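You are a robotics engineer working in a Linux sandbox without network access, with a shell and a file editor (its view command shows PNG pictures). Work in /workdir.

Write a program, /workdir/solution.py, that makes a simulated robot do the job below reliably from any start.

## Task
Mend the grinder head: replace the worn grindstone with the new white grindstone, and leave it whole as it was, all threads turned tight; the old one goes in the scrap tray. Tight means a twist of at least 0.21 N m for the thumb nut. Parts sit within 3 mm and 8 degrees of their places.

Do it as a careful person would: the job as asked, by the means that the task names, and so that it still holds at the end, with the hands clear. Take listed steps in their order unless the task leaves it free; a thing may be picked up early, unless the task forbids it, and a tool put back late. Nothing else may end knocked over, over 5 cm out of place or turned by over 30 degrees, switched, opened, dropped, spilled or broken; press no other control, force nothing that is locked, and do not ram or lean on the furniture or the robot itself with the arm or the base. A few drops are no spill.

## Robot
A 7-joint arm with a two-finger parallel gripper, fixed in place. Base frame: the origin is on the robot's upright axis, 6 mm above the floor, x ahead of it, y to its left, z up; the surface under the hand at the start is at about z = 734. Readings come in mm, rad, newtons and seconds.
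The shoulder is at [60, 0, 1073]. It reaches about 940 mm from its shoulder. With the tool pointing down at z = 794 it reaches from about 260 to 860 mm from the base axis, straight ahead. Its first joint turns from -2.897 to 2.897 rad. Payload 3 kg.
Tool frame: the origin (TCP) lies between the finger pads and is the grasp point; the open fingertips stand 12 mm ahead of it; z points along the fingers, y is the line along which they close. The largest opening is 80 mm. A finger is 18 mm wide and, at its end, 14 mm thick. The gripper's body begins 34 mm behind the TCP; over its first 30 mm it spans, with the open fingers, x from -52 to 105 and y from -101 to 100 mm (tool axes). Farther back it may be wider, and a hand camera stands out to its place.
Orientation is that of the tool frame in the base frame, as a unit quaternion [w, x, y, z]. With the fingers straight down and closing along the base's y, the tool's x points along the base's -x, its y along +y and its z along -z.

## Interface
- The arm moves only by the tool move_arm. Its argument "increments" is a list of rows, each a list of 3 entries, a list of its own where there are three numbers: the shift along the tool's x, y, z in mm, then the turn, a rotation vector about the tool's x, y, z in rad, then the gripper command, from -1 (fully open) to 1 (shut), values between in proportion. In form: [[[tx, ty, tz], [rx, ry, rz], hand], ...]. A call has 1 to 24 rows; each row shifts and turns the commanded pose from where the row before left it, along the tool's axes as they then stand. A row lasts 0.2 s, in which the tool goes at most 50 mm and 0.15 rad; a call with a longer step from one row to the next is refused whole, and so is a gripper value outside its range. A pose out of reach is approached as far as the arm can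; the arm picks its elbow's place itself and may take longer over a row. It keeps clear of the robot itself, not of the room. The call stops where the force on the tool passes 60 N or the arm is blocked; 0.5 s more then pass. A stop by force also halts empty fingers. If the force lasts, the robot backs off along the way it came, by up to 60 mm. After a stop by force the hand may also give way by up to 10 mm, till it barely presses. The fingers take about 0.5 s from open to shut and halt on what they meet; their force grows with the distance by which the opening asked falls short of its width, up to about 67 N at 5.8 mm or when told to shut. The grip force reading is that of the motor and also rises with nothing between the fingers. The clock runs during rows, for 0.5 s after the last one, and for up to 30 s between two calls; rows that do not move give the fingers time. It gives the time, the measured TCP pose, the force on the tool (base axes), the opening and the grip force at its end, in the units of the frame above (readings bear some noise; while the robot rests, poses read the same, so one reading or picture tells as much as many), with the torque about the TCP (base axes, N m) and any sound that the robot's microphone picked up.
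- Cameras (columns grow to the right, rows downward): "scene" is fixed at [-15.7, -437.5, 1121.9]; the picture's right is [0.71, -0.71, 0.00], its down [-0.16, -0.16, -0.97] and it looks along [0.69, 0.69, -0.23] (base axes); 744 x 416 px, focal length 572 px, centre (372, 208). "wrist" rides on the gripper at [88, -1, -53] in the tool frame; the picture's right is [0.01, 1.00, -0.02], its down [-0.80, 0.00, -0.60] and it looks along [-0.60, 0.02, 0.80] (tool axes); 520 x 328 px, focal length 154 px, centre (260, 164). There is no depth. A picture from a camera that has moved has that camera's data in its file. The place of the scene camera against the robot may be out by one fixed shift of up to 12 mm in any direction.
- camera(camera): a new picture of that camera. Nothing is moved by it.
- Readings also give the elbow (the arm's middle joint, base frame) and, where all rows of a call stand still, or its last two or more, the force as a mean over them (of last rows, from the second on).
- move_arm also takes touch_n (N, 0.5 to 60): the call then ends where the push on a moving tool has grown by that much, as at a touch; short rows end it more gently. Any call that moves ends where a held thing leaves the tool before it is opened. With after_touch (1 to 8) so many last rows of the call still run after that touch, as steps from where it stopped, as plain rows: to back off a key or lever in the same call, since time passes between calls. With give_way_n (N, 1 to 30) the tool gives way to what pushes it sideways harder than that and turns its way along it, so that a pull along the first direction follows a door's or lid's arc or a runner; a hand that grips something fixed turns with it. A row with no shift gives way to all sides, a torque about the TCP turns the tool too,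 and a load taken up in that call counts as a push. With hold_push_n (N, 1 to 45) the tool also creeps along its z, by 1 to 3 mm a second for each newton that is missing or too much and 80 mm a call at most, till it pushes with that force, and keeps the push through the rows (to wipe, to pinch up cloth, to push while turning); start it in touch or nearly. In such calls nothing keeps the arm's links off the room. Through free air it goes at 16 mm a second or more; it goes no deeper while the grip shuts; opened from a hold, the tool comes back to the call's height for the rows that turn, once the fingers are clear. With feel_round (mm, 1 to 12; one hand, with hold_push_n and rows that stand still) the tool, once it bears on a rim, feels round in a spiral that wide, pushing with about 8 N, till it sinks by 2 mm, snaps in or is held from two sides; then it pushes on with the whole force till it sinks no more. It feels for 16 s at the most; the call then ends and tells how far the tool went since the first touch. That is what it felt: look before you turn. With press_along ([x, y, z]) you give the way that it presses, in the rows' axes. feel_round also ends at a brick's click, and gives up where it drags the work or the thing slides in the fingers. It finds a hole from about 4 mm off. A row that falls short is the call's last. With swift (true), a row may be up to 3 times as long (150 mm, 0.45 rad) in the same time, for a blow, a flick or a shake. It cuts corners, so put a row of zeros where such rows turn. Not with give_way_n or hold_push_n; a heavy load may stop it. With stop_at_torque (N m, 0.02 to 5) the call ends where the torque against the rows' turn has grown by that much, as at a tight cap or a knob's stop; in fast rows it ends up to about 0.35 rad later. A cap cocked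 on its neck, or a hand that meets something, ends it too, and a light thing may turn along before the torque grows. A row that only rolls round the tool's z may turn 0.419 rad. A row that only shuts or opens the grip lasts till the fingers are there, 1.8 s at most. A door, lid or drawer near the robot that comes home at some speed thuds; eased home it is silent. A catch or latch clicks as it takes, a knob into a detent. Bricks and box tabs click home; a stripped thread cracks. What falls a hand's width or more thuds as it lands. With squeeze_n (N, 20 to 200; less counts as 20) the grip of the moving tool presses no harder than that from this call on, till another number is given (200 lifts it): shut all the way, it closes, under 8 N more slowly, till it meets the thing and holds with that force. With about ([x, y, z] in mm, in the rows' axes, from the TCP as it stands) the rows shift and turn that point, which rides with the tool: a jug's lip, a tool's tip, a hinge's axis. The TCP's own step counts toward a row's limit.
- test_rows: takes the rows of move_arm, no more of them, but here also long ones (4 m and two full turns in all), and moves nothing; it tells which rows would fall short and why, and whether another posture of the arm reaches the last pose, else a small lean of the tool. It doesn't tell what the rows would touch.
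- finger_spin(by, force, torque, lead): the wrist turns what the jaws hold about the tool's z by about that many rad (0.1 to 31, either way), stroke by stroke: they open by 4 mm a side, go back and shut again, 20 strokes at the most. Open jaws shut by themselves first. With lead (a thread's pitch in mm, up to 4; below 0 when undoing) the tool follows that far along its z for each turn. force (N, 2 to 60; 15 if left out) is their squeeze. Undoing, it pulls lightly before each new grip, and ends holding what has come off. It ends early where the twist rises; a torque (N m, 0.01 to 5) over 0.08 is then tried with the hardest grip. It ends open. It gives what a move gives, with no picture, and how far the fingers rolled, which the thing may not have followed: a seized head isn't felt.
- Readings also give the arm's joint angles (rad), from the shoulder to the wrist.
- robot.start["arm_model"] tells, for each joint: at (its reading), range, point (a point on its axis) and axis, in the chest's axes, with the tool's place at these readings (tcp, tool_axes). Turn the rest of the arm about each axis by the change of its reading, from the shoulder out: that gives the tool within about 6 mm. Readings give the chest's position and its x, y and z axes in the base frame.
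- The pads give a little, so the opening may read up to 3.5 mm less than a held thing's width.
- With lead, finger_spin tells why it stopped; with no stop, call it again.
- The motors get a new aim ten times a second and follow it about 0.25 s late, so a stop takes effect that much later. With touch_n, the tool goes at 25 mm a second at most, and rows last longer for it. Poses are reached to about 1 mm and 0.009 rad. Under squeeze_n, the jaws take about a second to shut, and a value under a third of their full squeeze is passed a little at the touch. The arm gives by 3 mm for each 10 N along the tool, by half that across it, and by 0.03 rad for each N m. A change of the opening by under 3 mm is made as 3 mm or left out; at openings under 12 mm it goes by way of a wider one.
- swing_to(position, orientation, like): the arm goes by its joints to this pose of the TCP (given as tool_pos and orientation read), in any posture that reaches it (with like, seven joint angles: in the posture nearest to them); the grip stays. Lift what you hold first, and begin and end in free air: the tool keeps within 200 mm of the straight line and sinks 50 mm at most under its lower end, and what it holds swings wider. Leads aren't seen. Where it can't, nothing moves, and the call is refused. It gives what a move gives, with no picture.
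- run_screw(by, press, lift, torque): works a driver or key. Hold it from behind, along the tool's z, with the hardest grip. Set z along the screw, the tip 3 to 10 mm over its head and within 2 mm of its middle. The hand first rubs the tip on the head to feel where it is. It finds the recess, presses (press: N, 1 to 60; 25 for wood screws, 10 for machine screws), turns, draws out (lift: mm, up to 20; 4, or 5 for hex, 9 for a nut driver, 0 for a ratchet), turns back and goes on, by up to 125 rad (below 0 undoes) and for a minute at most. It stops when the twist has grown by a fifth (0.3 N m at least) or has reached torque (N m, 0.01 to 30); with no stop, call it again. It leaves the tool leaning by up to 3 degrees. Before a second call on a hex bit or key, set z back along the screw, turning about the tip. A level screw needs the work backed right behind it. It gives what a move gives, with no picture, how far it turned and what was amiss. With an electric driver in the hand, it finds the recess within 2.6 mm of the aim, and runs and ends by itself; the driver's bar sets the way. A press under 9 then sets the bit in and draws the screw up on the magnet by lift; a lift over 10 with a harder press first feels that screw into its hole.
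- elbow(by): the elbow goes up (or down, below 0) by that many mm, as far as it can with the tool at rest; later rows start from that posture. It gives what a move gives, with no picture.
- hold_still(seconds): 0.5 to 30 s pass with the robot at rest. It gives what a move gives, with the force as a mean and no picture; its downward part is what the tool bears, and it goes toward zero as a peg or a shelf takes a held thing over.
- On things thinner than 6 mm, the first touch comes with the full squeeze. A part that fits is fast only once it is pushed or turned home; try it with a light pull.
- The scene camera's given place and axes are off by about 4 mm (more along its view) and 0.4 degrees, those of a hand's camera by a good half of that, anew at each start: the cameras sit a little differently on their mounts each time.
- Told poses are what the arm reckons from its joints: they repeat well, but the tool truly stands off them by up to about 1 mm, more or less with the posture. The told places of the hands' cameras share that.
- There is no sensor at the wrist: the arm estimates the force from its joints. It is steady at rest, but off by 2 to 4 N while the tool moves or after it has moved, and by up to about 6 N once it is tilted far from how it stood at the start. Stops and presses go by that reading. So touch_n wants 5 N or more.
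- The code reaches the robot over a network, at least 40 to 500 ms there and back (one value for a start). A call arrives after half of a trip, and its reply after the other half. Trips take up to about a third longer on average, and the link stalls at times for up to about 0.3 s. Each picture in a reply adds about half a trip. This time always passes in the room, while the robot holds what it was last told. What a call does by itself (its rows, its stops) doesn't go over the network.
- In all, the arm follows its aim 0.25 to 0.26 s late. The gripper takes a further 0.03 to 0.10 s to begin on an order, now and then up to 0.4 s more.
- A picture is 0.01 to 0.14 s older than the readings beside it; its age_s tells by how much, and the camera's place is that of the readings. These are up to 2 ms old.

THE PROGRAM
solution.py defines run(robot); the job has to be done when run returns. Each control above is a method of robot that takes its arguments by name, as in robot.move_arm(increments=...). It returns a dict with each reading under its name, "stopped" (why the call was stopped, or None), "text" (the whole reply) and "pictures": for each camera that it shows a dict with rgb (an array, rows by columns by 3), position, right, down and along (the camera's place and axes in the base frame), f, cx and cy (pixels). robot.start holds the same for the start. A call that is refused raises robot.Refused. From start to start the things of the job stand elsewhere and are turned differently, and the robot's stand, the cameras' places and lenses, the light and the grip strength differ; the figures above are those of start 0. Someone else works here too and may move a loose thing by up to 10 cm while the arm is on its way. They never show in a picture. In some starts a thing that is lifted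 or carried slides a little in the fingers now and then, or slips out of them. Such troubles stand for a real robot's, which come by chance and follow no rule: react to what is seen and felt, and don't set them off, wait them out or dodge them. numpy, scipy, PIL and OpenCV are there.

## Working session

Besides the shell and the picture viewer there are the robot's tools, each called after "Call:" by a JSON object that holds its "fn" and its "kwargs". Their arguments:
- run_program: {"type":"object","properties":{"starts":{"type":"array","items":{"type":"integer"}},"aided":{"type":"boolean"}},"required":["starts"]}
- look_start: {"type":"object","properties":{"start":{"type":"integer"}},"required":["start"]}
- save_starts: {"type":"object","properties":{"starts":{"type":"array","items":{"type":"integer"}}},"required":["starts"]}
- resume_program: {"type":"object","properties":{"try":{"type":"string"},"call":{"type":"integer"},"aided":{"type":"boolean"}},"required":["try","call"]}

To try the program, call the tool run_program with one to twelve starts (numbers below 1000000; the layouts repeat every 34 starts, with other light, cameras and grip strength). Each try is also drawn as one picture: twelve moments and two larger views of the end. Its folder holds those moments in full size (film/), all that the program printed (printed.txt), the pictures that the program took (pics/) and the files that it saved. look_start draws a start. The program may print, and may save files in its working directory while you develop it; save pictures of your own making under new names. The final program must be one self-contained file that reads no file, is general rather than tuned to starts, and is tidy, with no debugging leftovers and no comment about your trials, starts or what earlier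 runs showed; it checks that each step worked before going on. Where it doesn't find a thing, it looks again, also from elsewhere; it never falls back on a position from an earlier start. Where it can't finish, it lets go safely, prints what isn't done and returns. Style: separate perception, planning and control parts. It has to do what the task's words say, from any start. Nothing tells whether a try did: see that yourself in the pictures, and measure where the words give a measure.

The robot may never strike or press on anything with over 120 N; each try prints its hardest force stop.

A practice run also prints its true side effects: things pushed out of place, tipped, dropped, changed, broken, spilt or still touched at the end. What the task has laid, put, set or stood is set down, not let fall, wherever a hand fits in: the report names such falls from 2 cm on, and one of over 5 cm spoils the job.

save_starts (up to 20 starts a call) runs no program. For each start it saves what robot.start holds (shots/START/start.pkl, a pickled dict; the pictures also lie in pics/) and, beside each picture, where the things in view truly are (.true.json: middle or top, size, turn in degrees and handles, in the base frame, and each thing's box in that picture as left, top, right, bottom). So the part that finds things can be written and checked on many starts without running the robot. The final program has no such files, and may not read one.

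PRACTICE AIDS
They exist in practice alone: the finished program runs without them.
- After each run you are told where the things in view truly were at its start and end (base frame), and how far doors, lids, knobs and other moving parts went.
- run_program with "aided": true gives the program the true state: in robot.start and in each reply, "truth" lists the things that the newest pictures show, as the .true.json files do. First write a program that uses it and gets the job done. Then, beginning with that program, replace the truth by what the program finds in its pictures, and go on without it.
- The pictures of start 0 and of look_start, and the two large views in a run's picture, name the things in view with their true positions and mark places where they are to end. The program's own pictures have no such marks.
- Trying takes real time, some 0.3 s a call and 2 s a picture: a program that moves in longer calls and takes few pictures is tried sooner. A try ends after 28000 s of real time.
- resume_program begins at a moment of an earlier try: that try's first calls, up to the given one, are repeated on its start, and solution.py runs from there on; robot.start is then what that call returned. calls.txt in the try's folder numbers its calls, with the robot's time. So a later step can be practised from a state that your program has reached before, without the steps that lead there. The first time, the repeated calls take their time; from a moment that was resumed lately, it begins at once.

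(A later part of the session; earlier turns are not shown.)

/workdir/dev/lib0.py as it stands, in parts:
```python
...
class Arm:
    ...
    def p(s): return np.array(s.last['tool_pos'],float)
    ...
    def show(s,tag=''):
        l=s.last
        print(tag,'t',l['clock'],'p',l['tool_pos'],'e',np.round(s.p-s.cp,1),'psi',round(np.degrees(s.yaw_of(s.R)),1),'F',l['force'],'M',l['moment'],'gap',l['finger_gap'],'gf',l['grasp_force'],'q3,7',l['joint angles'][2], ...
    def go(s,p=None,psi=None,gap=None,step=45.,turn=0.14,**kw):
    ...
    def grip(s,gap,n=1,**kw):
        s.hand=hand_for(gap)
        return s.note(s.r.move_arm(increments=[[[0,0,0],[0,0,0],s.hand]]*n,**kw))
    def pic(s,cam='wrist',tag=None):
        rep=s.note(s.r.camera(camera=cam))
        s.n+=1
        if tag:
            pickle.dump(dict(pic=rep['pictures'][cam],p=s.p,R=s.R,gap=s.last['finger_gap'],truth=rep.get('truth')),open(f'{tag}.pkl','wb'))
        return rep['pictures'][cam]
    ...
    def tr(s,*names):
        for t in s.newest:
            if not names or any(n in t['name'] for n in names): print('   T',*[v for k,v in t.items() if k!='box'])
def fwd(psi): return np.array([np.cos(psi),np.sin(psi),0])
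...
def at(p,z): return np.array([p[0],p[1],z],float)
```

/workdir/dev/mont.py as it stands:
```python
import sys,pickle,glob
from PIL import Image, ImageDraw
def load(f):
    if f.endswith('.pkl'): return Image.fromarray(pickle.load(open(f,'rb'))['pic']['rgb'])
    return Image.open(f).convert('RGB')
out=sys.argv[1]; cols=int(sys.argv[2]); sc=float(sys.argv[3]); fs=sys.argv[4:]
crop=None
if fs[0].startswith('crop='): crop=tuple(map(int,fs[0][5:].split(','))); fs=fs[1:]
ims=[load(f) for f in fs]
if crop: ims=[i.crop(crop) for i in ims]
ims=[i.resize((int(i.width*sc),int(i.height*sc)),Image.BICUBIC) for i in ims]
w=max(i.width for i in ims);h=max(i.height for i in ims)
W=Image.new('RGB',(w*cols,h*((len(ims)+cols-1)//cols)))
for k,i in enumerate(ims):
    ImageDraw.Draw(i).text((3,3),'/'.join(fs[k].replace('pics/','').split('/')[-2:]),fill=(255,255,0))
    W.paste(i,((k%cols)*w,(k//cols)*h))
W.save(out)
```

```bash
cd /workdir; d=$(ls -d runs/* | tail -1); echo $d; cat $d/printed.txt; python3 dev/mont.py pics/t.png 2 2.4 crop=100,20,420,280 $d/b[0-7].pkl; python3 dev/mont.py pics/t2.png 1 5 crop=320,130,520,330 $d/s0.pkl
```

```text
runs/007_start0
 t 258.0 p [704.2, 169.9, 890.3] e [-0.   0.1  0.1] psi 6.1 F [-0.1, 1.3, 1.1] M [-0.14, -0.07, -0.02] gap 79.4 gf 0.0 q3,7 0.531 0.394 
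 t 260.5 p [704.4, 170.3, 848.3] e [0.1 0.4 0.2] psi 6.0 F [1.8, 3.0, 2.7] M [-0.36, 0.04, 0.16] gap 79.4 gf 0.1 q3,7 0.494 0.412 
cover t 262.4 p [704.3, 170.0, 848.1] e [-0.   0.1  0. ] psi 6.0 F [1.8, 0.6, 1.6] M [-0.13, 0.01, 0.03] gap 56.0 gf 67.1 q3,7 0.494 0.412 
 t 265.6 p [704.4, 169.8, 890.4] e [0.1 0.1 0.3] psi 6.1 F [2.3, 1.3, -4.1] M [0.03, 0.33, 0.01] gap 56.3 gf 67.1 q3,7 0.541 0.398 
   T white grindstone [600.0, 8.0, 749.0] [80.0, 80.0, 29.0] 161.0 0 [734.0, 763.0]
   T upper grinding plate [704.0, 170.0, 815.0] [164.0, 103.0, 30.0] -84.0 0 [800.0, 830.0]
   T throat cover [705.0, 170.0, 880.0] [164.0, 103.0, 50.0] -84.0 0 [854.0, 905.0]
   T thumb nut [561.0, 251.0, 745.0] [30.0, 30.0, 21.0] 143.0 0 [734.0, 755.0]
   T thumb nut [560.0, 310.0, 745.0] [30.0, 30.0, 21.0] -171.0 0 [734.0, 755.0]
   T millhead scrap [688.0, 437.0, 738.0] [121.0, 121.0] -54.0
   T leaflet [977.0, 184.0, 868.0] [422.0, 194.0, 267.0] -88.0 0 [734.0, 1001.0]
   T scrap tray [688.0, 437.0, 749.0] [127.0, 127.0, 29.0] -54.0 0 [734.0, 763.0]
   >> tool_pos: [540.1, 150.4, 769.8] | force: [0.5, 2.7, -1.7] | moment: [-0.21, 0.02, 0.07] | finger_gap: 56.3 | grasp_force: 67.2 | joint angles: [-0.197, 0.532, 0.421, 2.323, -0.586, 0.379, 0.614] | joints allow a turn about the tool's z of: [2.618, -4.538] | stopped in row 11: the force on the tool changed by as much as was asked; the commanded pose now lies on the row's line, as far along as the tool got
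   T white grindstone [600.0, 8.0, 749.0] [80.0, 80.0, 29.0] 161.0 0 [734.0, 763.0]
   T feed auger [704.0, 170.0, 834.0] [28.0, 28.0, 34.0] -84.0 0 [816.0, 851.0]
   T upper grinding plate [704.0, 170.0, 815.0] [164.0, 103.0, 30.0] -84.0 0 [800.0, 830.0]
   T throat cover [541.0, 151.0, 759.0] [164.0, 103.0, 50.0] -84.0 0 [734.0, 784.0]
   T thumb nut [561.0, 251.0, 745.0] [30.0, 30.0, 21.0] 143.0 0 [734.0, 755.0]
   T thumb nut [560.0, 310.0, 745.0] [30.0, 30.0, 21.0] -171.0 0 [734.0, 755.0]
   T millhead scrap [688.0, 437.0, 738.0] [121.0, 121.0] -54.0
   T scrap tray [688.0, 437.0, 749.0] [127.0, 127.0, 29.0] -54.0 0 [734.0, 763.0]
   T leaflet [977.0, 184.0, 868.0] [422.0, 194.0, 267.0] -88.0 0 [734.0, 1001.0]
   T white grindstone [600.0, 8.0, 749.0] [80.0, 80.0, 29.0] 161.0 0 [734.0, 763.0]
   T feed auger [704.0, 170.0, 834.0] [28.0, 28.0, 34.0] -84.0 0 [816.0, 851.0]
   T upper grinding plate [704.0, 170.0, 815.0] [164.0, 103.0, 30.0] -84.0 0 [800.0, 830.0]
   T throat cover [541.0, 151.0, 759.0] [164.0, 103.0, 50.0] -84.0 0 [734.0, 784.0]
   T thumb nut [561.0, 251.0, 745.0] [30.0, 30.0, 21.0] 143.0 0 [734.0, 755.0]
   T thumb nut [560.0, 310.0, 745.0] [30.0, 30.0, 21.0] -171.0 0 [734.0, 755.0]
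   T worn grindstone [704.0, 170.0, 802.0] [80.0, 80.0, 29.0] -84.0 0 [788.0, 816.0]
   T millhead scrap [688.0, 437.0, 738.0] [121.0, 121.0] -54.0
   T leaflet [977.0, 184.0, 868.0] [422.0, 194.0, 267.0] -88.0 0 [734.0, 1001.0]
   T scrap tray [688.0, 437.0, 749.0] [127.0, 127.0, 29.0] -54.0 0 [734.0, 763.0]
 t 296.5 p [704.1, 169.4, 832.4] e [-0.1 -0.2  0.3] psi 6.0 F [0.0, 0.7, 2.7] M [-0.01, 0.01, 0.04] gap 80.1 gf 0.2 q3,7 0.482 0.426 
```

View /workdir/pics/t.png

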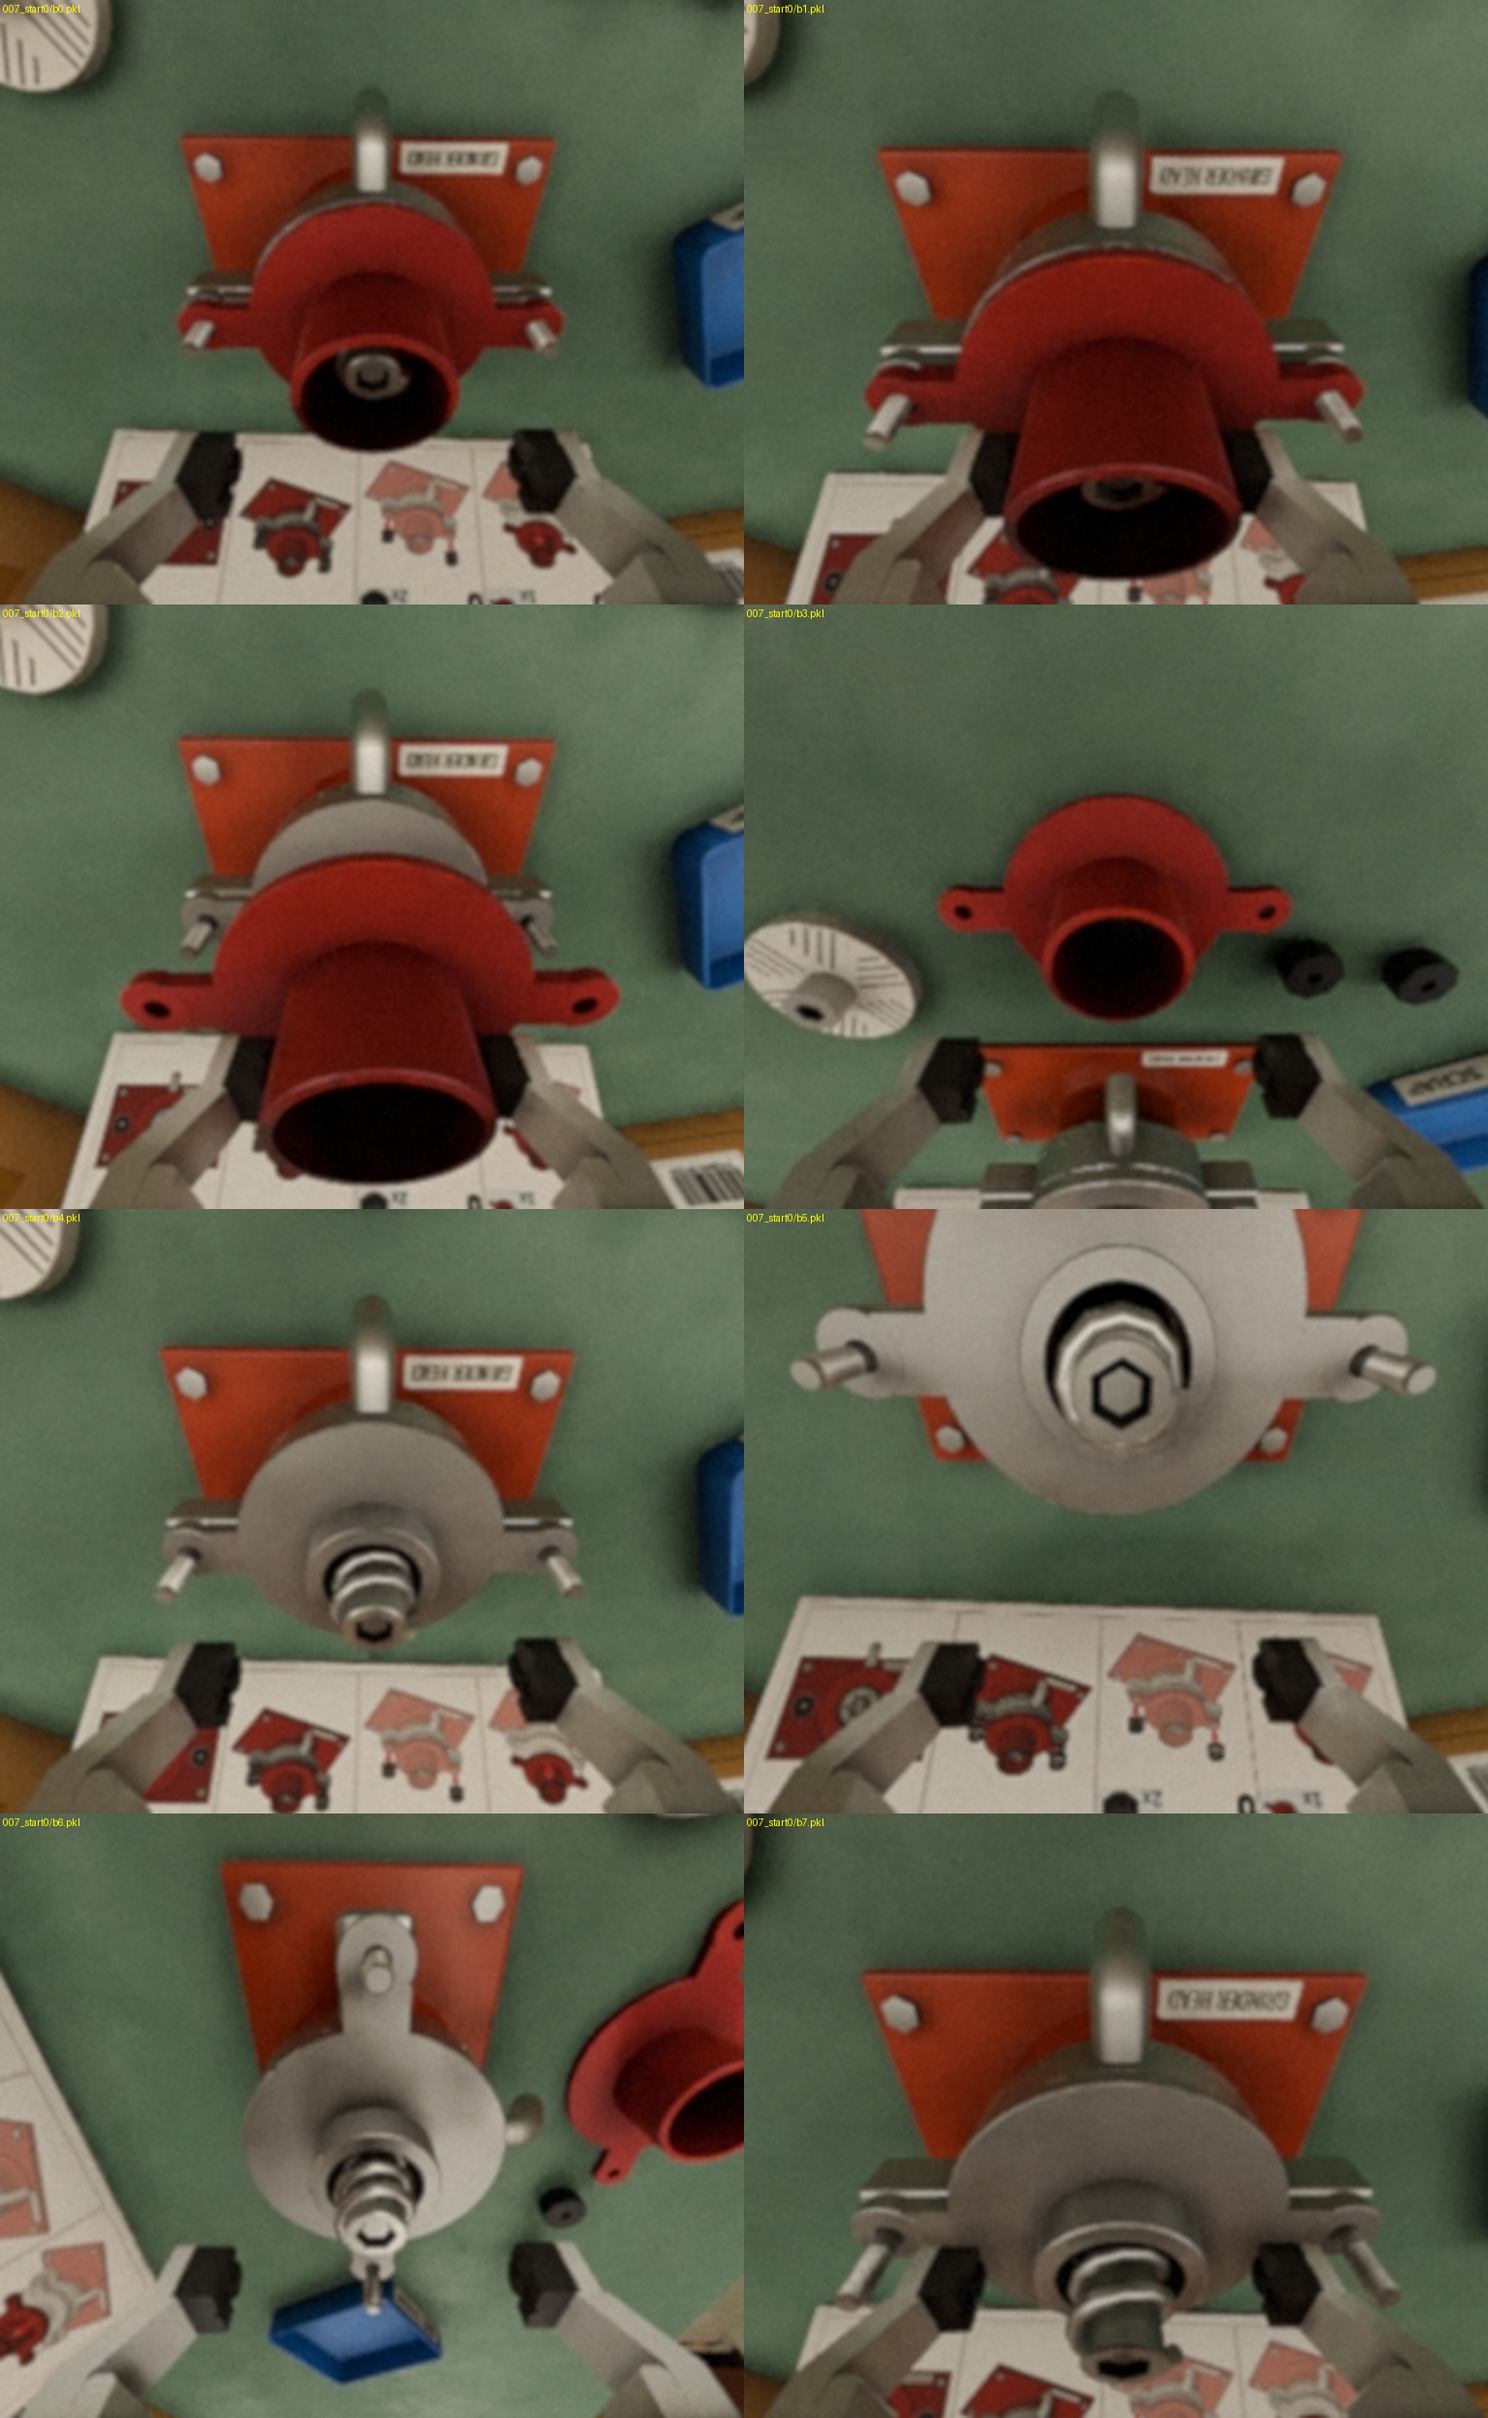

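View /workdir/pics/t2.png

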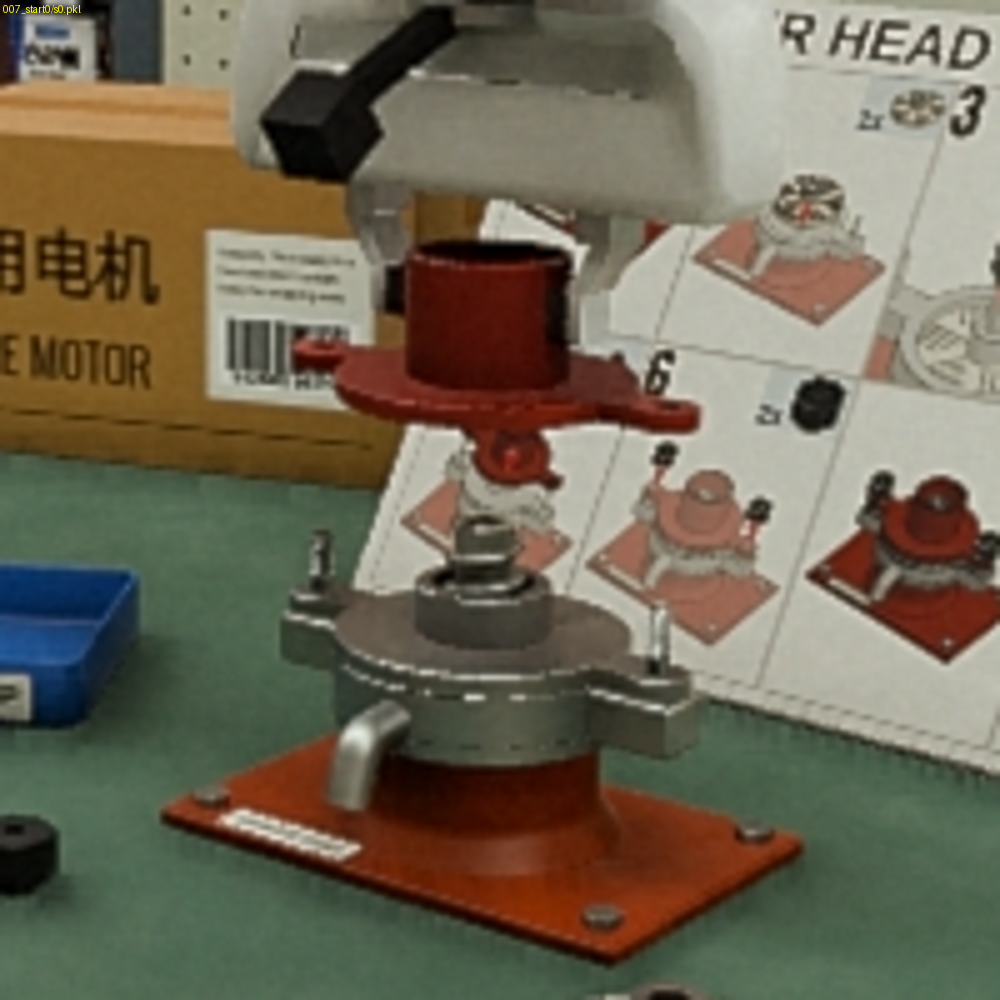

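```bash
cd /workdir && cat > dev/e2.py <<'EOF'
def run(robot):
    a=Arm(robot)
    c=np.array([704.3,169.7,837]); psi=np.radians(6); f=fwd(psi)
    a.go(at(c,870),psi,gap=70)
    a.go(at(c,832),step=10); a.show()
    a.go(at(c,820),step=1,touch_n=8); a.show('touch plate')
    a.go(at(c,826.5))
    a.grip(0); a.show('plate'); a.pic(tag='c0')
    a.go(at(c,890),step=5); a.show(); a.pic(tag='c1'); a.tr('plate','auger')
    a.go(at(c,930)); a.pic('scene',tag='s0')
    sp=[720,-50]
    a.go(sp+[930]); a.go(sp+[775]); 
    a.go(sp+[750],step=2,touch_n=10); a.show('down')
    a.grip(80); a.go(sp+[810]); a.pic(tag='c2'); a.tr('plate'); a.go(sp+[900])
    a.go(at(c,900),gap=60); a.go(at(c,870)); a.pic(tag='c3')
    a.go(at(c+70*f,870)); a.pic(tag='c4')
    a.go(at(c,870)); a.go(at(c,842),step=10); a.grip(0); a.show('auger'); a.pic(tag='c5')
    a.go(at(c,890),step=5); a.show(); a.pic(tag='c6'); a.tr('auger')
    a.go(at(c,920)); a.pic('scene',tag='s1')
    sp=[500,290]
    a.go(sp+[920]); a.go(sp+[775]); 
    a.go(sp+[750],step=2,touch_n=8); a.show('down')
    a.grip(60); a.go(sp+[800]); a.pic(tag='c7'); a.tr('auger'); a.go(at(sp,800)+70*f); a.pic(tag='d0'); a.go(sp+[900])
    a.go(at(c,900)); a.go(at(c,870)); a.pic(tag='d1')
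    a.go(at(c+70*f,870)); a.pic(tag='d2')
    a.go(at(c,870),gap=40)
    a.go(at(c,825),step=10); a.go(at(c,805),step=1,touch_n=8); a.show('touch stone')
    a.go(at(c,a.p[2]+2)); a.grip(0); a.show('stone'); a.pic(tag='d3')
    a.go(at(c,890),step=5); a.show(); a.pic(tag='d4'); a.tr('stone')
    a.go(at(c,920)); a.pic('scene',tag='s2')
    sp=[688,437]
    a.go(sp+[920]); a.go(sp+[785]); 
    a.go(sp+[750],step=2,touch_n=8); a.show('down')
    a.grip(45); a.go(sp+[830]); a.pic(tag='d5'); a.tr('stone'); a.go(sp+[900])
    a.go(at(c,900)); a.go(at(c,870)); a.pic(tag='d6')
    a.go(at(c+70*f,870)); a.pic(tag='d7'); a.go(at(c,920)); a.pic('scene',tag='s3')
    a.go(at(c,910))
EOF
cat dev/lib0.py dev/e2.py > solution.py
```

```text
(no output)
```

Call:
{"fn": "resume_program", "kwargs": {"try": "007_start0", "call": 167, "aided": true}}

```text
start 0: the program ran to its end; ended at 403 s after 69 calls; force stops 0; side effects: none; picture: runs/008_start0/film.png
truly, at the start (base frame, mm): white grindstone middle [600.0, 8.0, 749.0], turned 161.0 degrees; upper grinding plate middle [704.0, 170.0, 815.0], turned -84.0 degrees; throat cover middle [704.0, 170.0, 837.0], turned -84.0 degrees; thumb nut middle [697.0, 240.0, 831.0], turned 107.0 degrees; thumb nut middle [711.0, 99.0, 832.0], turned -29.0 degrees; millhead scrap top [688.0, 437.0, 738.0], turned -54.0 degrees
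truly, at the end (base frame, mm): white grindstone middle [600.0, 8.0, 749.0], turned 161.0 degrees; feed auger middle [500.0, 290.0, 751.0], turned -84.0 degrees; upper grinding plate middle [721.0, -49.0, 749.0], turned -84.0 degrees; throat cover middle [541.0, 151.0, 759.0], turned -84.0 degrees; thumb nut middle [561.0, 251.0, 745.0], turned 143.0 degrees; thumb nut middle [560.0, 310.0, 745.0], turned -171.0 degrees; worn grindstone middle [689.0, 438.0, 752.0], turned -84.0 degrees; millhead scrap top [688.0, 437.0, 738.0], turned -54.0 degrees; leaflet middle [977.0, 184.0, 868.0], turned -88.0 degrees; scrap tray middle [688.0, 437.0, 749.0], turned -54.0 degrees
311.8 p [704.5, 169.9, 890.2] e [0.1 0.1 0.1] psi 6.0 F [-0.2, -0.4, -5.8] M [0.1, 0.07, -0.11] gap 47.6 gf 66.6 q3,7 0.522 0.396 
   T upper grinding plate [705.0, 170.0, 879.0] [164.0, 103.0, 30.0] -84.0 1 [863.0, 894.0]
down t 321.1 p [720.4, -49.5, 760.4] e [0. 0. 0.] psi 6.0 F [0.8, 2.1, -2.4] M [-0.3, 0.05, -0.19] gap 47.6 gf 67.2 q3,7 0.375 0.098 stopped in row 12: the force on the tool changed by as much as was asked; the commanded pose now lies on the row's line, as far along as the tool got
   T upper grinding plate [721.0, -49.0, 749.0] [164.0, 103.0, 30.0] -84.0 0 [734.0, 764.0]
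auger t 337.4 p [704.8, 169.8, 841.9] e [ 0.5 -0.2  0. ] psi 5.8 F [1.0, 1.8, 2.6] M [-0.23, 0.14, -0.05] gap 28.3 gf 67.3 q3,7 0.468 0.408 
 t 340.9 p [704.4, 170.2, 889.5] e [ 0.1  0.4 -0.4] psi 5.8 F [2.0, 1.7, -0.2] M [-0.19, 0.34, -0.07] gap 28.3 gf 66.7 q3,7 0.499 0.382 
   T feed auger [704.0, 171.0, 881.0] [28.0, 28.0, 34.0] -84.0 0 [864.0, 898.0]
down t 350.2 p [500.9, 289.9, 759.5] e [0. 0. 0.] psi 5.7 F [2.3, 3.2, -0.2] M [-0.28, 0.2, 0.1] gap 28.3 gf 67.4 q3,7 0.421 0.915 stopped in row 11: the force on the tool changed by as much as was asked; the commanded pose now lies on the row's line, as far along as the tool got
   T feed auger [500.0, 290.0, 751.0] [28.0, 28.0, 34.0] -84.0 0 [734.0, 769.0]
touch stone t 370.4 p [704.9, 169.3, 813.5] e [0. 0. 0.] psi 5.8 F [0.7, 0.6, 2.1] M [-0.07, 0.07, -0.06] gap 40.2 gf 0.1 q3,7 0.449 0.429 stopped in row 17: the force on the tool changed by as much as was asked; the commanded pose now lies on the row's line, as far along as the tool got
stone t 372.9 p [703.9, 169.8, 815.5] e [ 0.1 -0.5 -0.1] psi 5.8 F [1.9, 0.7, -0.2] M [-0.08, 0.1, 0.0] gap 24.1 gf 67.2 q3,7 0.45 0.431 
 t 377.4 p [703.8, 169.4, 890.3] e [-0.2 -0.2  0.1] psi 5.8 F [2.4, 3.8, -3.1] M [-0.38, 0.38, 0.01] gap 24.1 gf 67.4 q3,7 0.506 0.38 
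   T white grindstone [600.0, 8.0, 749.0] [80.0, 80.0, 29.0] 161.0 0 [734.0, 763.0]
   T worn grindstone [704.0, 170.0, 877.0] [80.0, 80.0, 29.0] -84.0 1 [862.0, 892.0]
down t 387.5 p [688.4, 437.6, 766.1] e [0. 0. 0.] psi 5.8 F [1.1, 1.5, 0.2] M [-0.16, 0.19, -0.09] gap 24.1 gf 67.0 q3,7 0.436 0.705 stopped in row 14: the force on the tool changed by as much as was asked; the commanded pose now lies on the row's line, as far along as the tool got
   T white grindstone [600.0, 8.0, 749.0] [80.0, 80.0, 29.0] 161.0 0 [734.0, 763.0]
   T worn grindstone [689.0, 438.0, 752.0] [80.0, 80.0, 29.0] -84.0 0 [738.0, 767.0]
```

```bash
cd /workdir; d=$(ls -d runs/* | tail -1); echo $d; head -8 $d/printed.txt; python3 dev/mont.py pics/t.png 3 2 crop=120,40,400,280 $d/[cd][0-7].pkl; python3 dev/mont.py pics/t2.png 2 4 crop=340,150,500,310 $d/s[0-3].pkl
```

```text
runs/008_start0
 t 301.4 p [704.0, 169.7, 831.5] e [-0.2  0.  -0.3] psi 6.0 F [0.5, 2.0, 1.0] M [-0.22, 0.01, 0.1] gap 70.0 gf 0.0 q3,7 0.489 0.431 
touch plate t 304.6 p [704.5, 169.2, 824.7] e [0. 0. 0.] psi 5.8 F [-0.4, 2.2, 1.7] M [-0.29, 0.12, 0.04] gap 70.0 gf 0.2 q3,7 0.48 0.433 stopped in row 12: the force on the tool changed by as much as was asked; the commanded pose now lies on the row's line, as far along as the tool got
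plate t 307.6 p [704.3, 169.9, 826.2] e [0.3 0.1 0.4] psi 5.8 F [2.4, 0.3, -0.9] M [-0.12, 0.25, -0.02] gap 47.6 gf 67.3 q3,7 0.482 0.433 
 t 311.8 p [704.5, 169.9, 890.2] e [0.1 0.1 0.1] psi 6.0 F [-0.2, -0.4, -5.8] M [0.1, 0.07, -0.11] gap 47.6 gf 66.6 q3,7 0.522 0.396 
   T upper grinding plate [705.0, 170.0, 879.0] [164.0, 103.0, 30.0] -84.0 1 [863.0, 894.0]
down t 321.1 p [720.4, -49.5, 760.4] e [0. 0. 0.] psi 6.0 F [0.8, 2.1, -2.4] M [-0.3, 0.05, -0.19] gap 47.6 gf 67.2 q3,7 0.375 0.098 stopped in row 12: the force on the tool changed by as much as was asked; the commanded pose now lies on the row's line, as far along as the tool got
   T upper grinding plate [721.0, -49.0, 749.0] [164.0, 103.0, 30.0] -84.0 0 [734.0, 764.0]
auger t 337.4 p [704.8, 169.8, 841.9] e [ 0.5 -0.2  0. ] psi 5.8 F [1.0, 1.8, 2.6] M [-0.23, 0.14, -0.05] gap 28.3 gf 67.3 q3,7 0.468 0.408 
```

View /workdir/pics/t.png

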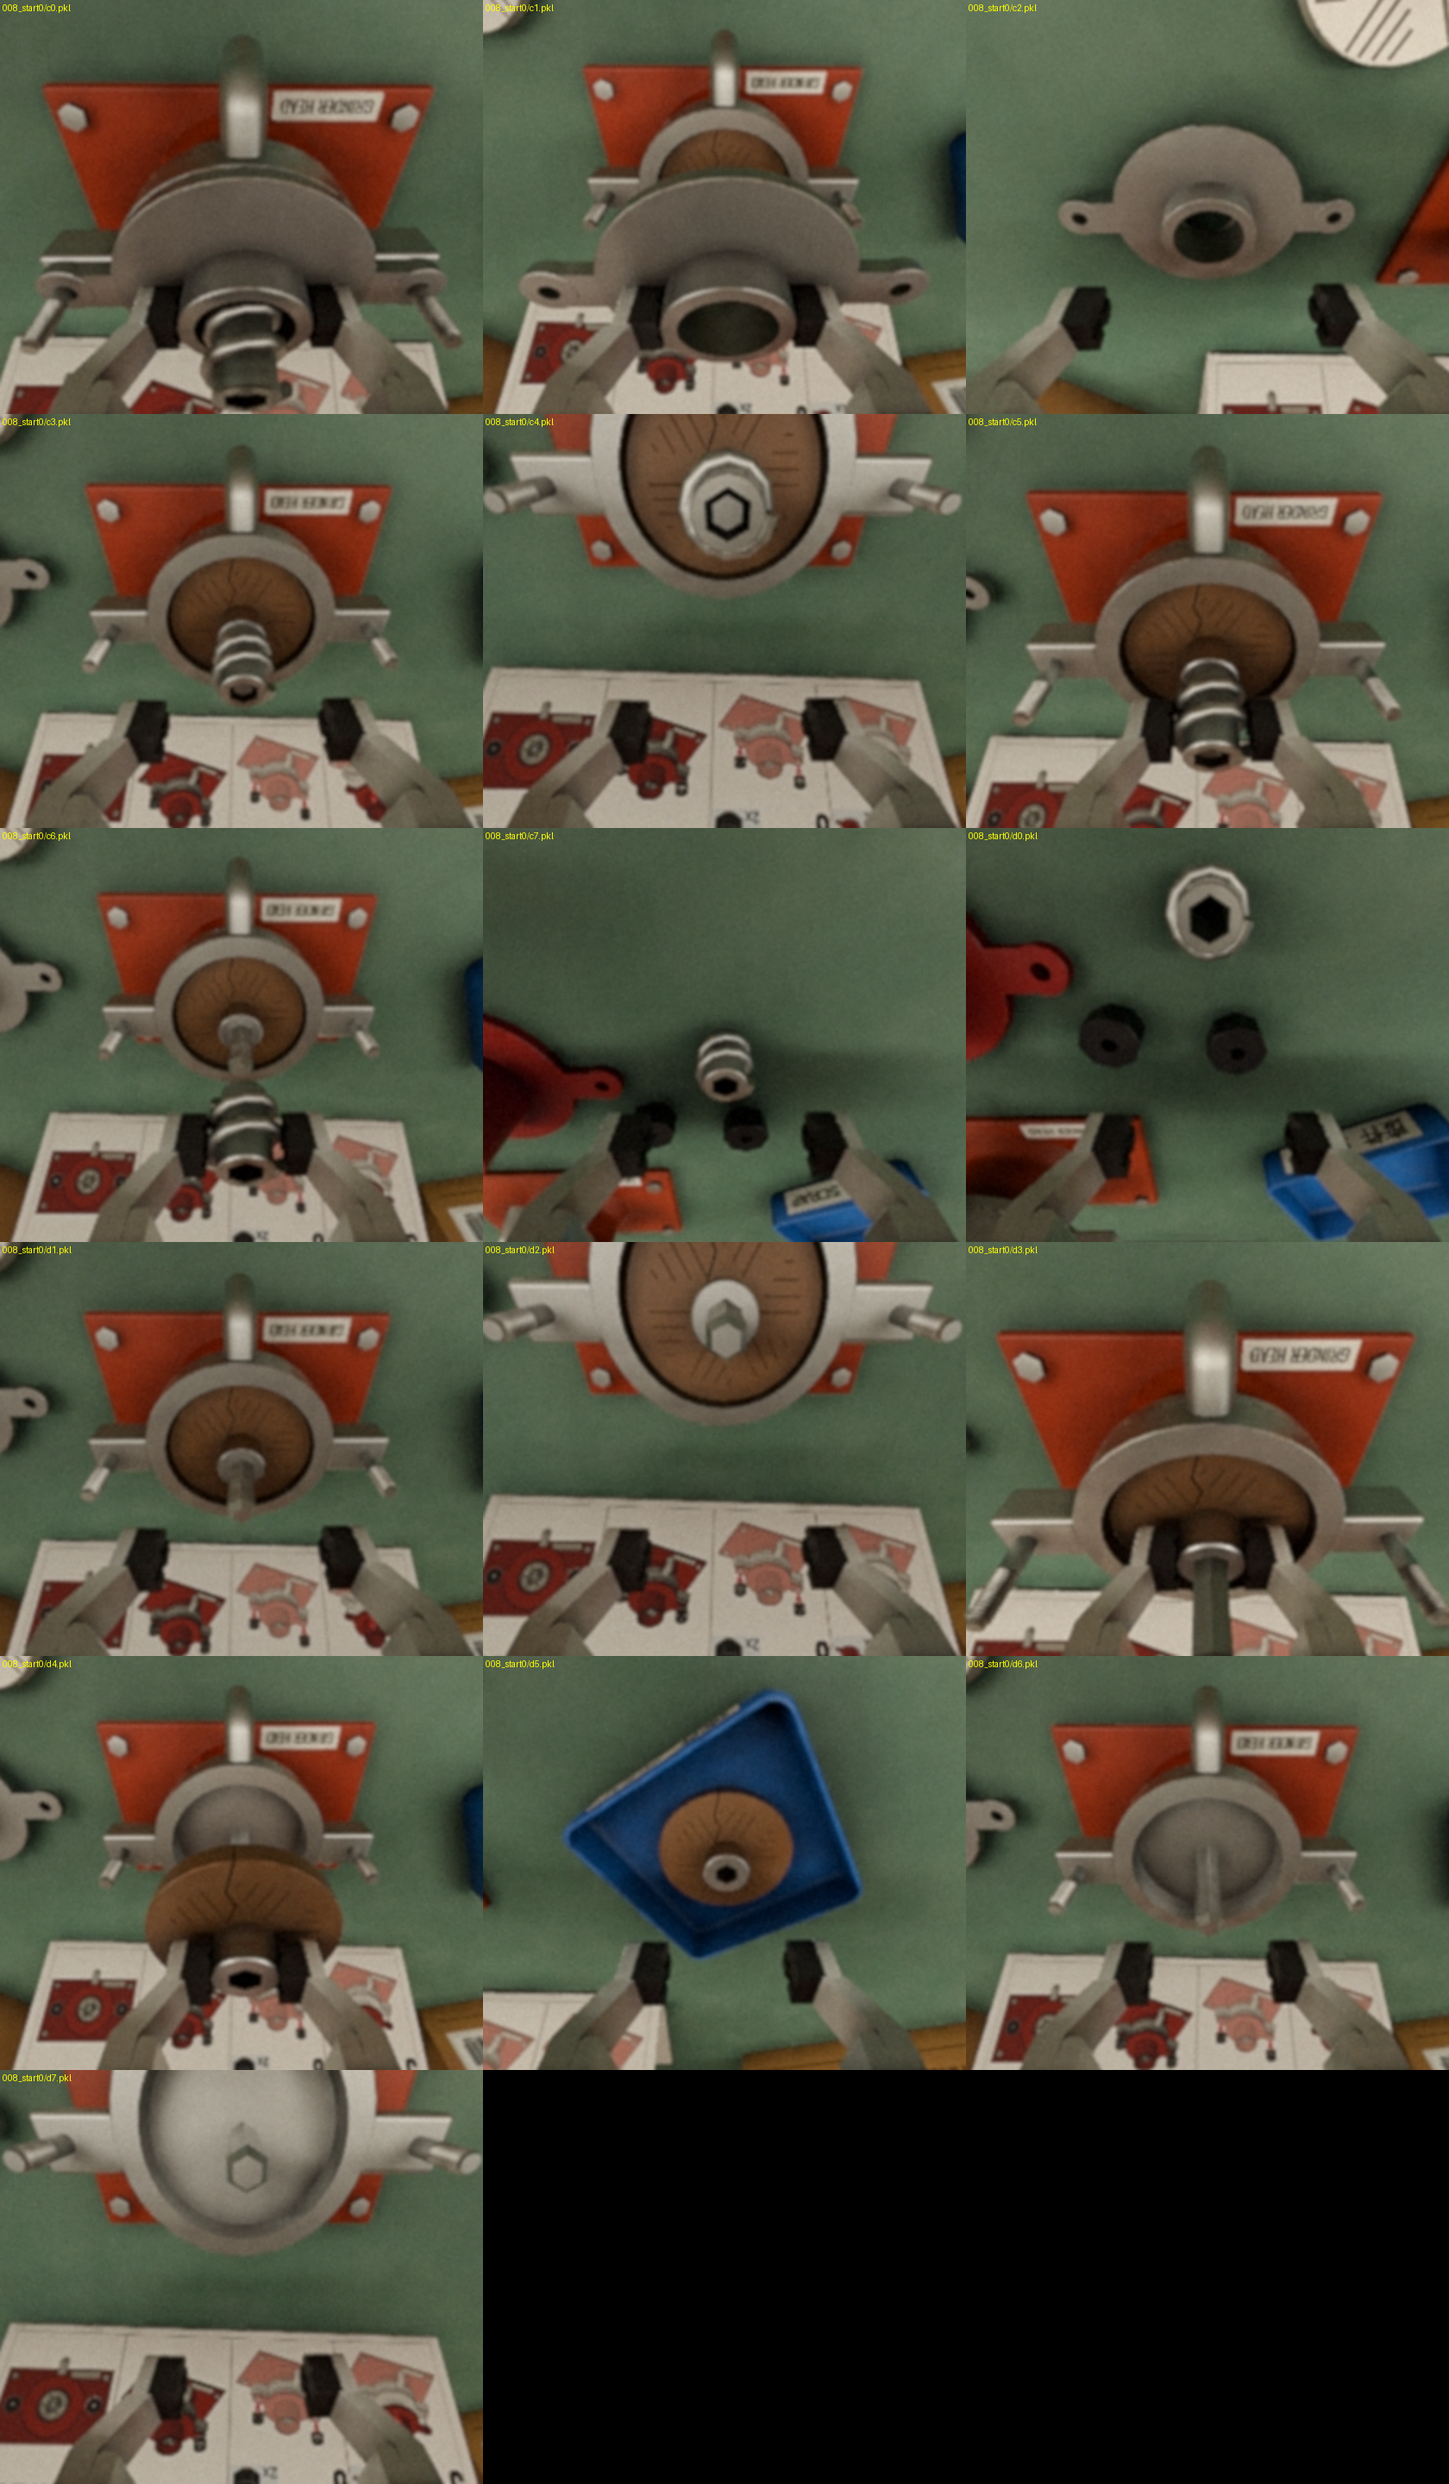

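View /workdir/pics/t2.png

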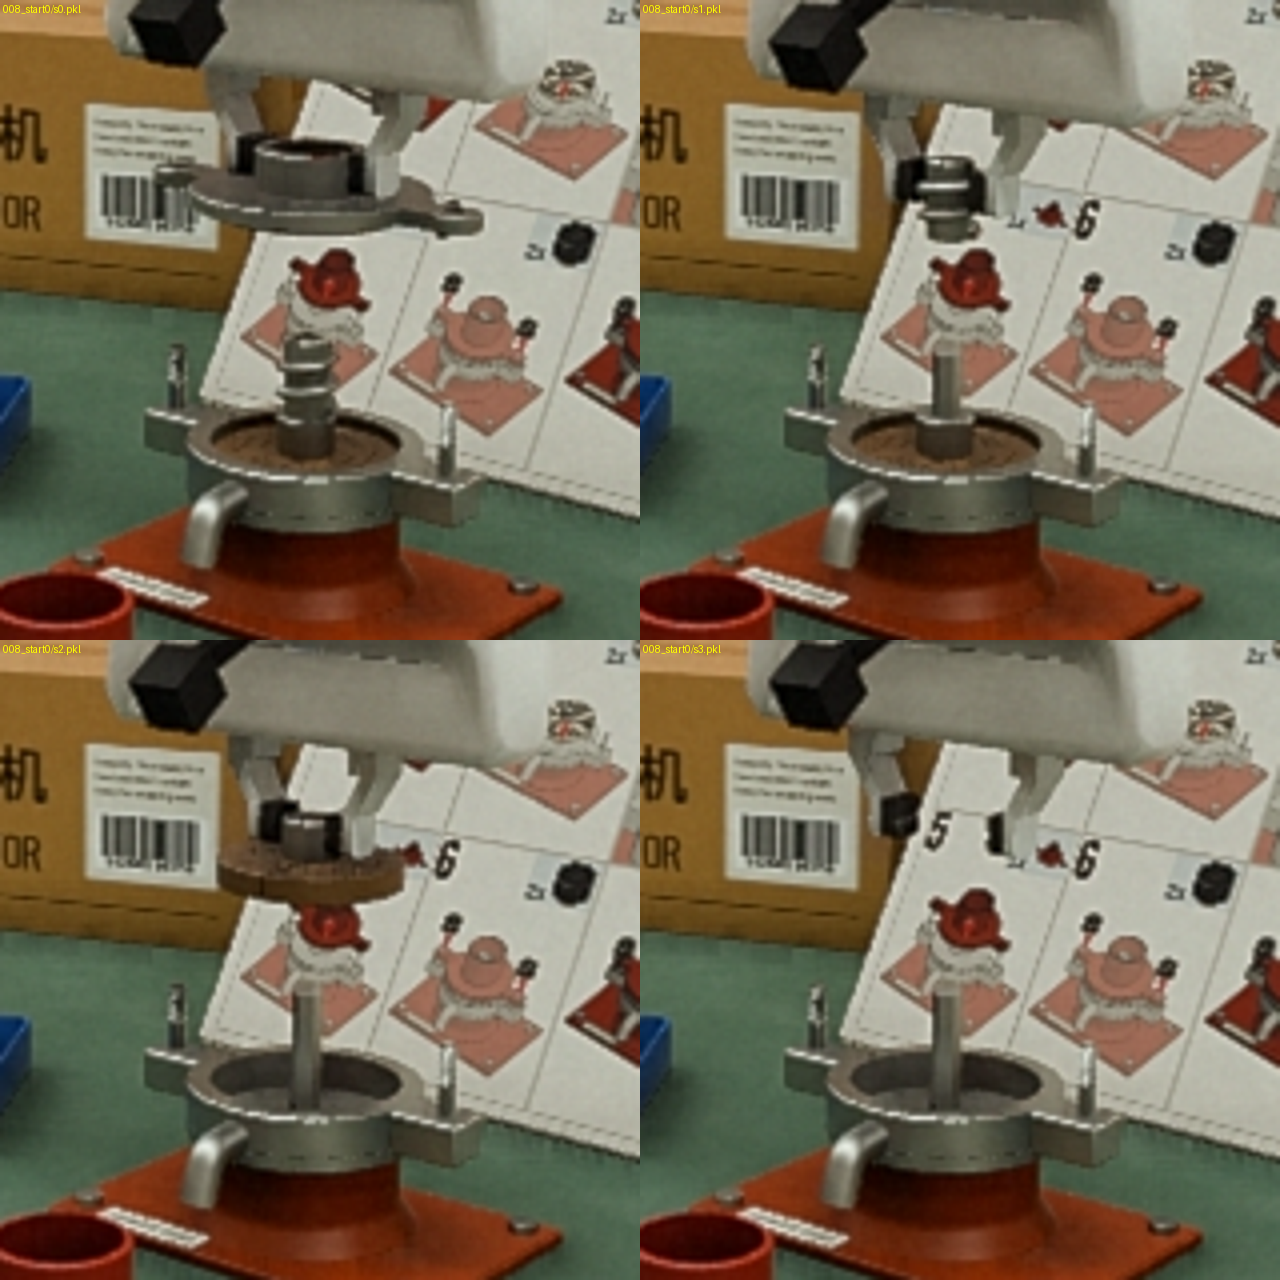

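```bash
cd /workdir && cat > dev/e3.py <<'EOF'
def run(robot):
    a=Arm(robot)
    c=np.array([704.0,169.6,837]); psi=np.radians(6); f=fwd(psi)
    def pick(p,ps,z,gap,tag):
        a.go(at(p,910),ps,gap=gap); a.go(at(p,z+25)); a.pic(tag=tag+'0'); a.go(at(p,z),step=6); a.grip(0); a.show('grip '+tag)
        a.go(at(p,z+20),step=10); a.go(at(p,910)); a.pic(tag=tag+'1')
    def put(z0,z1,gap,tag,names):
        a.go(at(c,910),psi); a.go(at(c,z0),step=10); a.pic(tag=tag+'2'); a.tr(*names)
        a.go(at(c,z1-5),step=3,touch_n=10); a.show('put '+tag); a.pic(tag=tag+'3'); a.tr(*names)
        a.grip(gap); a.go(at(c,910))
    pick([599.5,7.5],np.radians(11),762,45,'st'); put(885,815,45,'st',['white'])
    pick([499.8,289.8],psi,760,50,'au'); put(882,842,50,'au',['auger'])
    pick([720.3,-49.5],psi,761,70,'pl'); put(885,826.5,70,'pl',['plate'])
    pick([540.3,150.4],psi,770,80,'co'); put(895,848,80,'co',['cover'])
    a.go(at(c,905))
EOF
cat dev/lib0.py dev/e3.py > solution.py
```

```text
(no output)
```

Call:
{"fn": "resume_program", "kwargs": {"try": "008_start0", "call": 236, "aided": true}}

```text
start 0: the program ran to its end; ended at 504 s after 62 calls; force stops 0; side effects: none; picture: runs/009_start0/film.png
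truly, at the start (base frame, mm): white grindstone middle [600.0, 8.0, 749.0], turned 161.0 degrees; upper grinding plate middle [704.0, 170.0, 815.0], turned -84.0 degrees; throat cover middle [704.0, 170.0, 837.0], turned -84.0 degrees; thumb nut middle [697.0, 240.0, 831.0], turned 107.0 degrees; thumb nut middle [711.0, 99.0, 832.0], turned -29.0 degrees; millhead scrap top [688.0, 437.0, 738.0], turned -54.0 degrees
truly, at the end (base frame, mm): feed auger middle [704.0, 170.0, 834.0], turned -84.0 degrees; upper grinding plate middle [704.0, 170.0, 815.0], turned -84.0 degrees; throat cover middle [705.0, 170.0, 837.0], turned -84.0 degrees; thumb nut middle [561.0, 251.0, 745.0], turned 143.0 degrees; thumb nut middle [560.0, 310.0, 745.0], turned -171.0 degrees; worn grindstone middle [689.0, 438.0, 752.0], turned -84.0 degrees; millhead scrap top [688.0, 437.0, 738.0], turned -54.0 degrees; leaflet middle [977.0, 184.0, 868.0], turned -88.0 degrees; scrap tray middle [688.0, 437.0, 749.0], turned -54.0 degrees
grip st t 409.9 p [600.0, 6.7, 761.8] e [ 0.4 -0.7 -0.1] psi 10.9 F [-0.6, 1.5, 1.5] M [-0.11, -0.11, 0.07] gap 24.1 gf 66.7 q3,7 0.358 0.175 
   T white grindstone [704.0, 170.0, 872.0] [80.0, 80.0, 29.0] 156.0 0 [857.0, 886.0]
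put st t 424.6 p [704.6, 169.5, 815.2] e [ 0.6 -0.1  5.2] psi 6.1 F [-0.4, 0.7, 9.5] M [-0.33, -0.02, 0.02] gap 24.1 gf 66.9 q3,7 0.445 0.419 
   T white grindstone [704.0, 170.0, 802.0] [80.0, 80.0, 29.0] 156.0 0 [788.0, 816.0]
grip au t 437.6 p [499.8, 290.0, 759.4] e [ 0.   0.1 -0.5] psi 6.0 F [1.4, 2.0, 2.5] M [-0.33, 0.0, -0.03] gap 28.3 gf 66.7 q3,7 0.405 0.89 
   T feed auger [705.0, 169.0, 874.0] [28.0, 28.0, 34.0] -84.0 0 [857.0, 891.0]
put au t 451.4 p [703.9, 169.2, 841.9] e [0. 0. 0.] psi 6.1 F [0.2, 2.0, 2.4] M [-0.3, 0.23, 0.0] gap 28.3 gf 66.8 q3,7 0.463 0.405 stopped in row 16: the force on the tool changed by as much as was asked; the commanded pose now lies on the row's line, as far along as the tool got
   T feed auger [704.0, 170.0, 834.0] [28.0, 28.0, 34.0] -84.0 0 [816.0, 851.0]
grip pl t 462.6 p [720.9, -49.4, 761.8] e [0.4 0.1 0.6] psi 6.1 F [-0.9, 2.4, 0.6] M [-0.26, -0.01, -0.06] gap 47.6 gf 67.5 q3,7 0.358 0.086 
   T upper grinding plate [704.0, 170.0, 873.0] [164.0, 103.0, 30.0] -84.0 0 [857.0, 888.0]
put pl t 475.9 p [704.7, 169.7, 827.8] e [0. 0. 0.] psi 6.0 F [0.6, 2.6, -0.7] M [-0.27, 0.17, 0.05] gap 47.6 gf 66.6 q3,7 0.429 0.401 stopped in row 22: the force on the tool changed by as much as was asked; the commanded pose now lies on the row's line, as far along as the tool got
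   T upper grinding plate [704.0, 170.0, 815.0] [164.0, 103.0, 30.0] -84.0 0 [800.0, 830.0]
grip co t 486.9 p [540.3, 150.6, 770.1] e [-0.   0.1  0.1] psi 6.0 F [0.3, 2.4, 2.6] M [-0.03, 0.19, -0.05] gap 56.3 gf 67.2 q3,7 0.361 0.565 
   T throat cover [704.0, 170.0, 884.0] [164.0, 103.0, 50.0] -84.0 0 [859.0, 909.0]
put co t 499.0 p [704.2, 169.1, 848.4] e [0. 0. 0.] psi 6.0 F [-0.5, 2.0, -2.2] M [-0.21, 0.01, 0.05] gap 56.3 gf 66.9 q3,7 0.45 0.393 stopped in row 18: the force on the tool changed by as much as was asked; the commanded pose now lies on the row's line, as far along as the tool got
   T throat cover [705.0, 170.0, 837.0] [164.0, 103.0, 50.0] -84.0 0 [813.0, 862.0]
```

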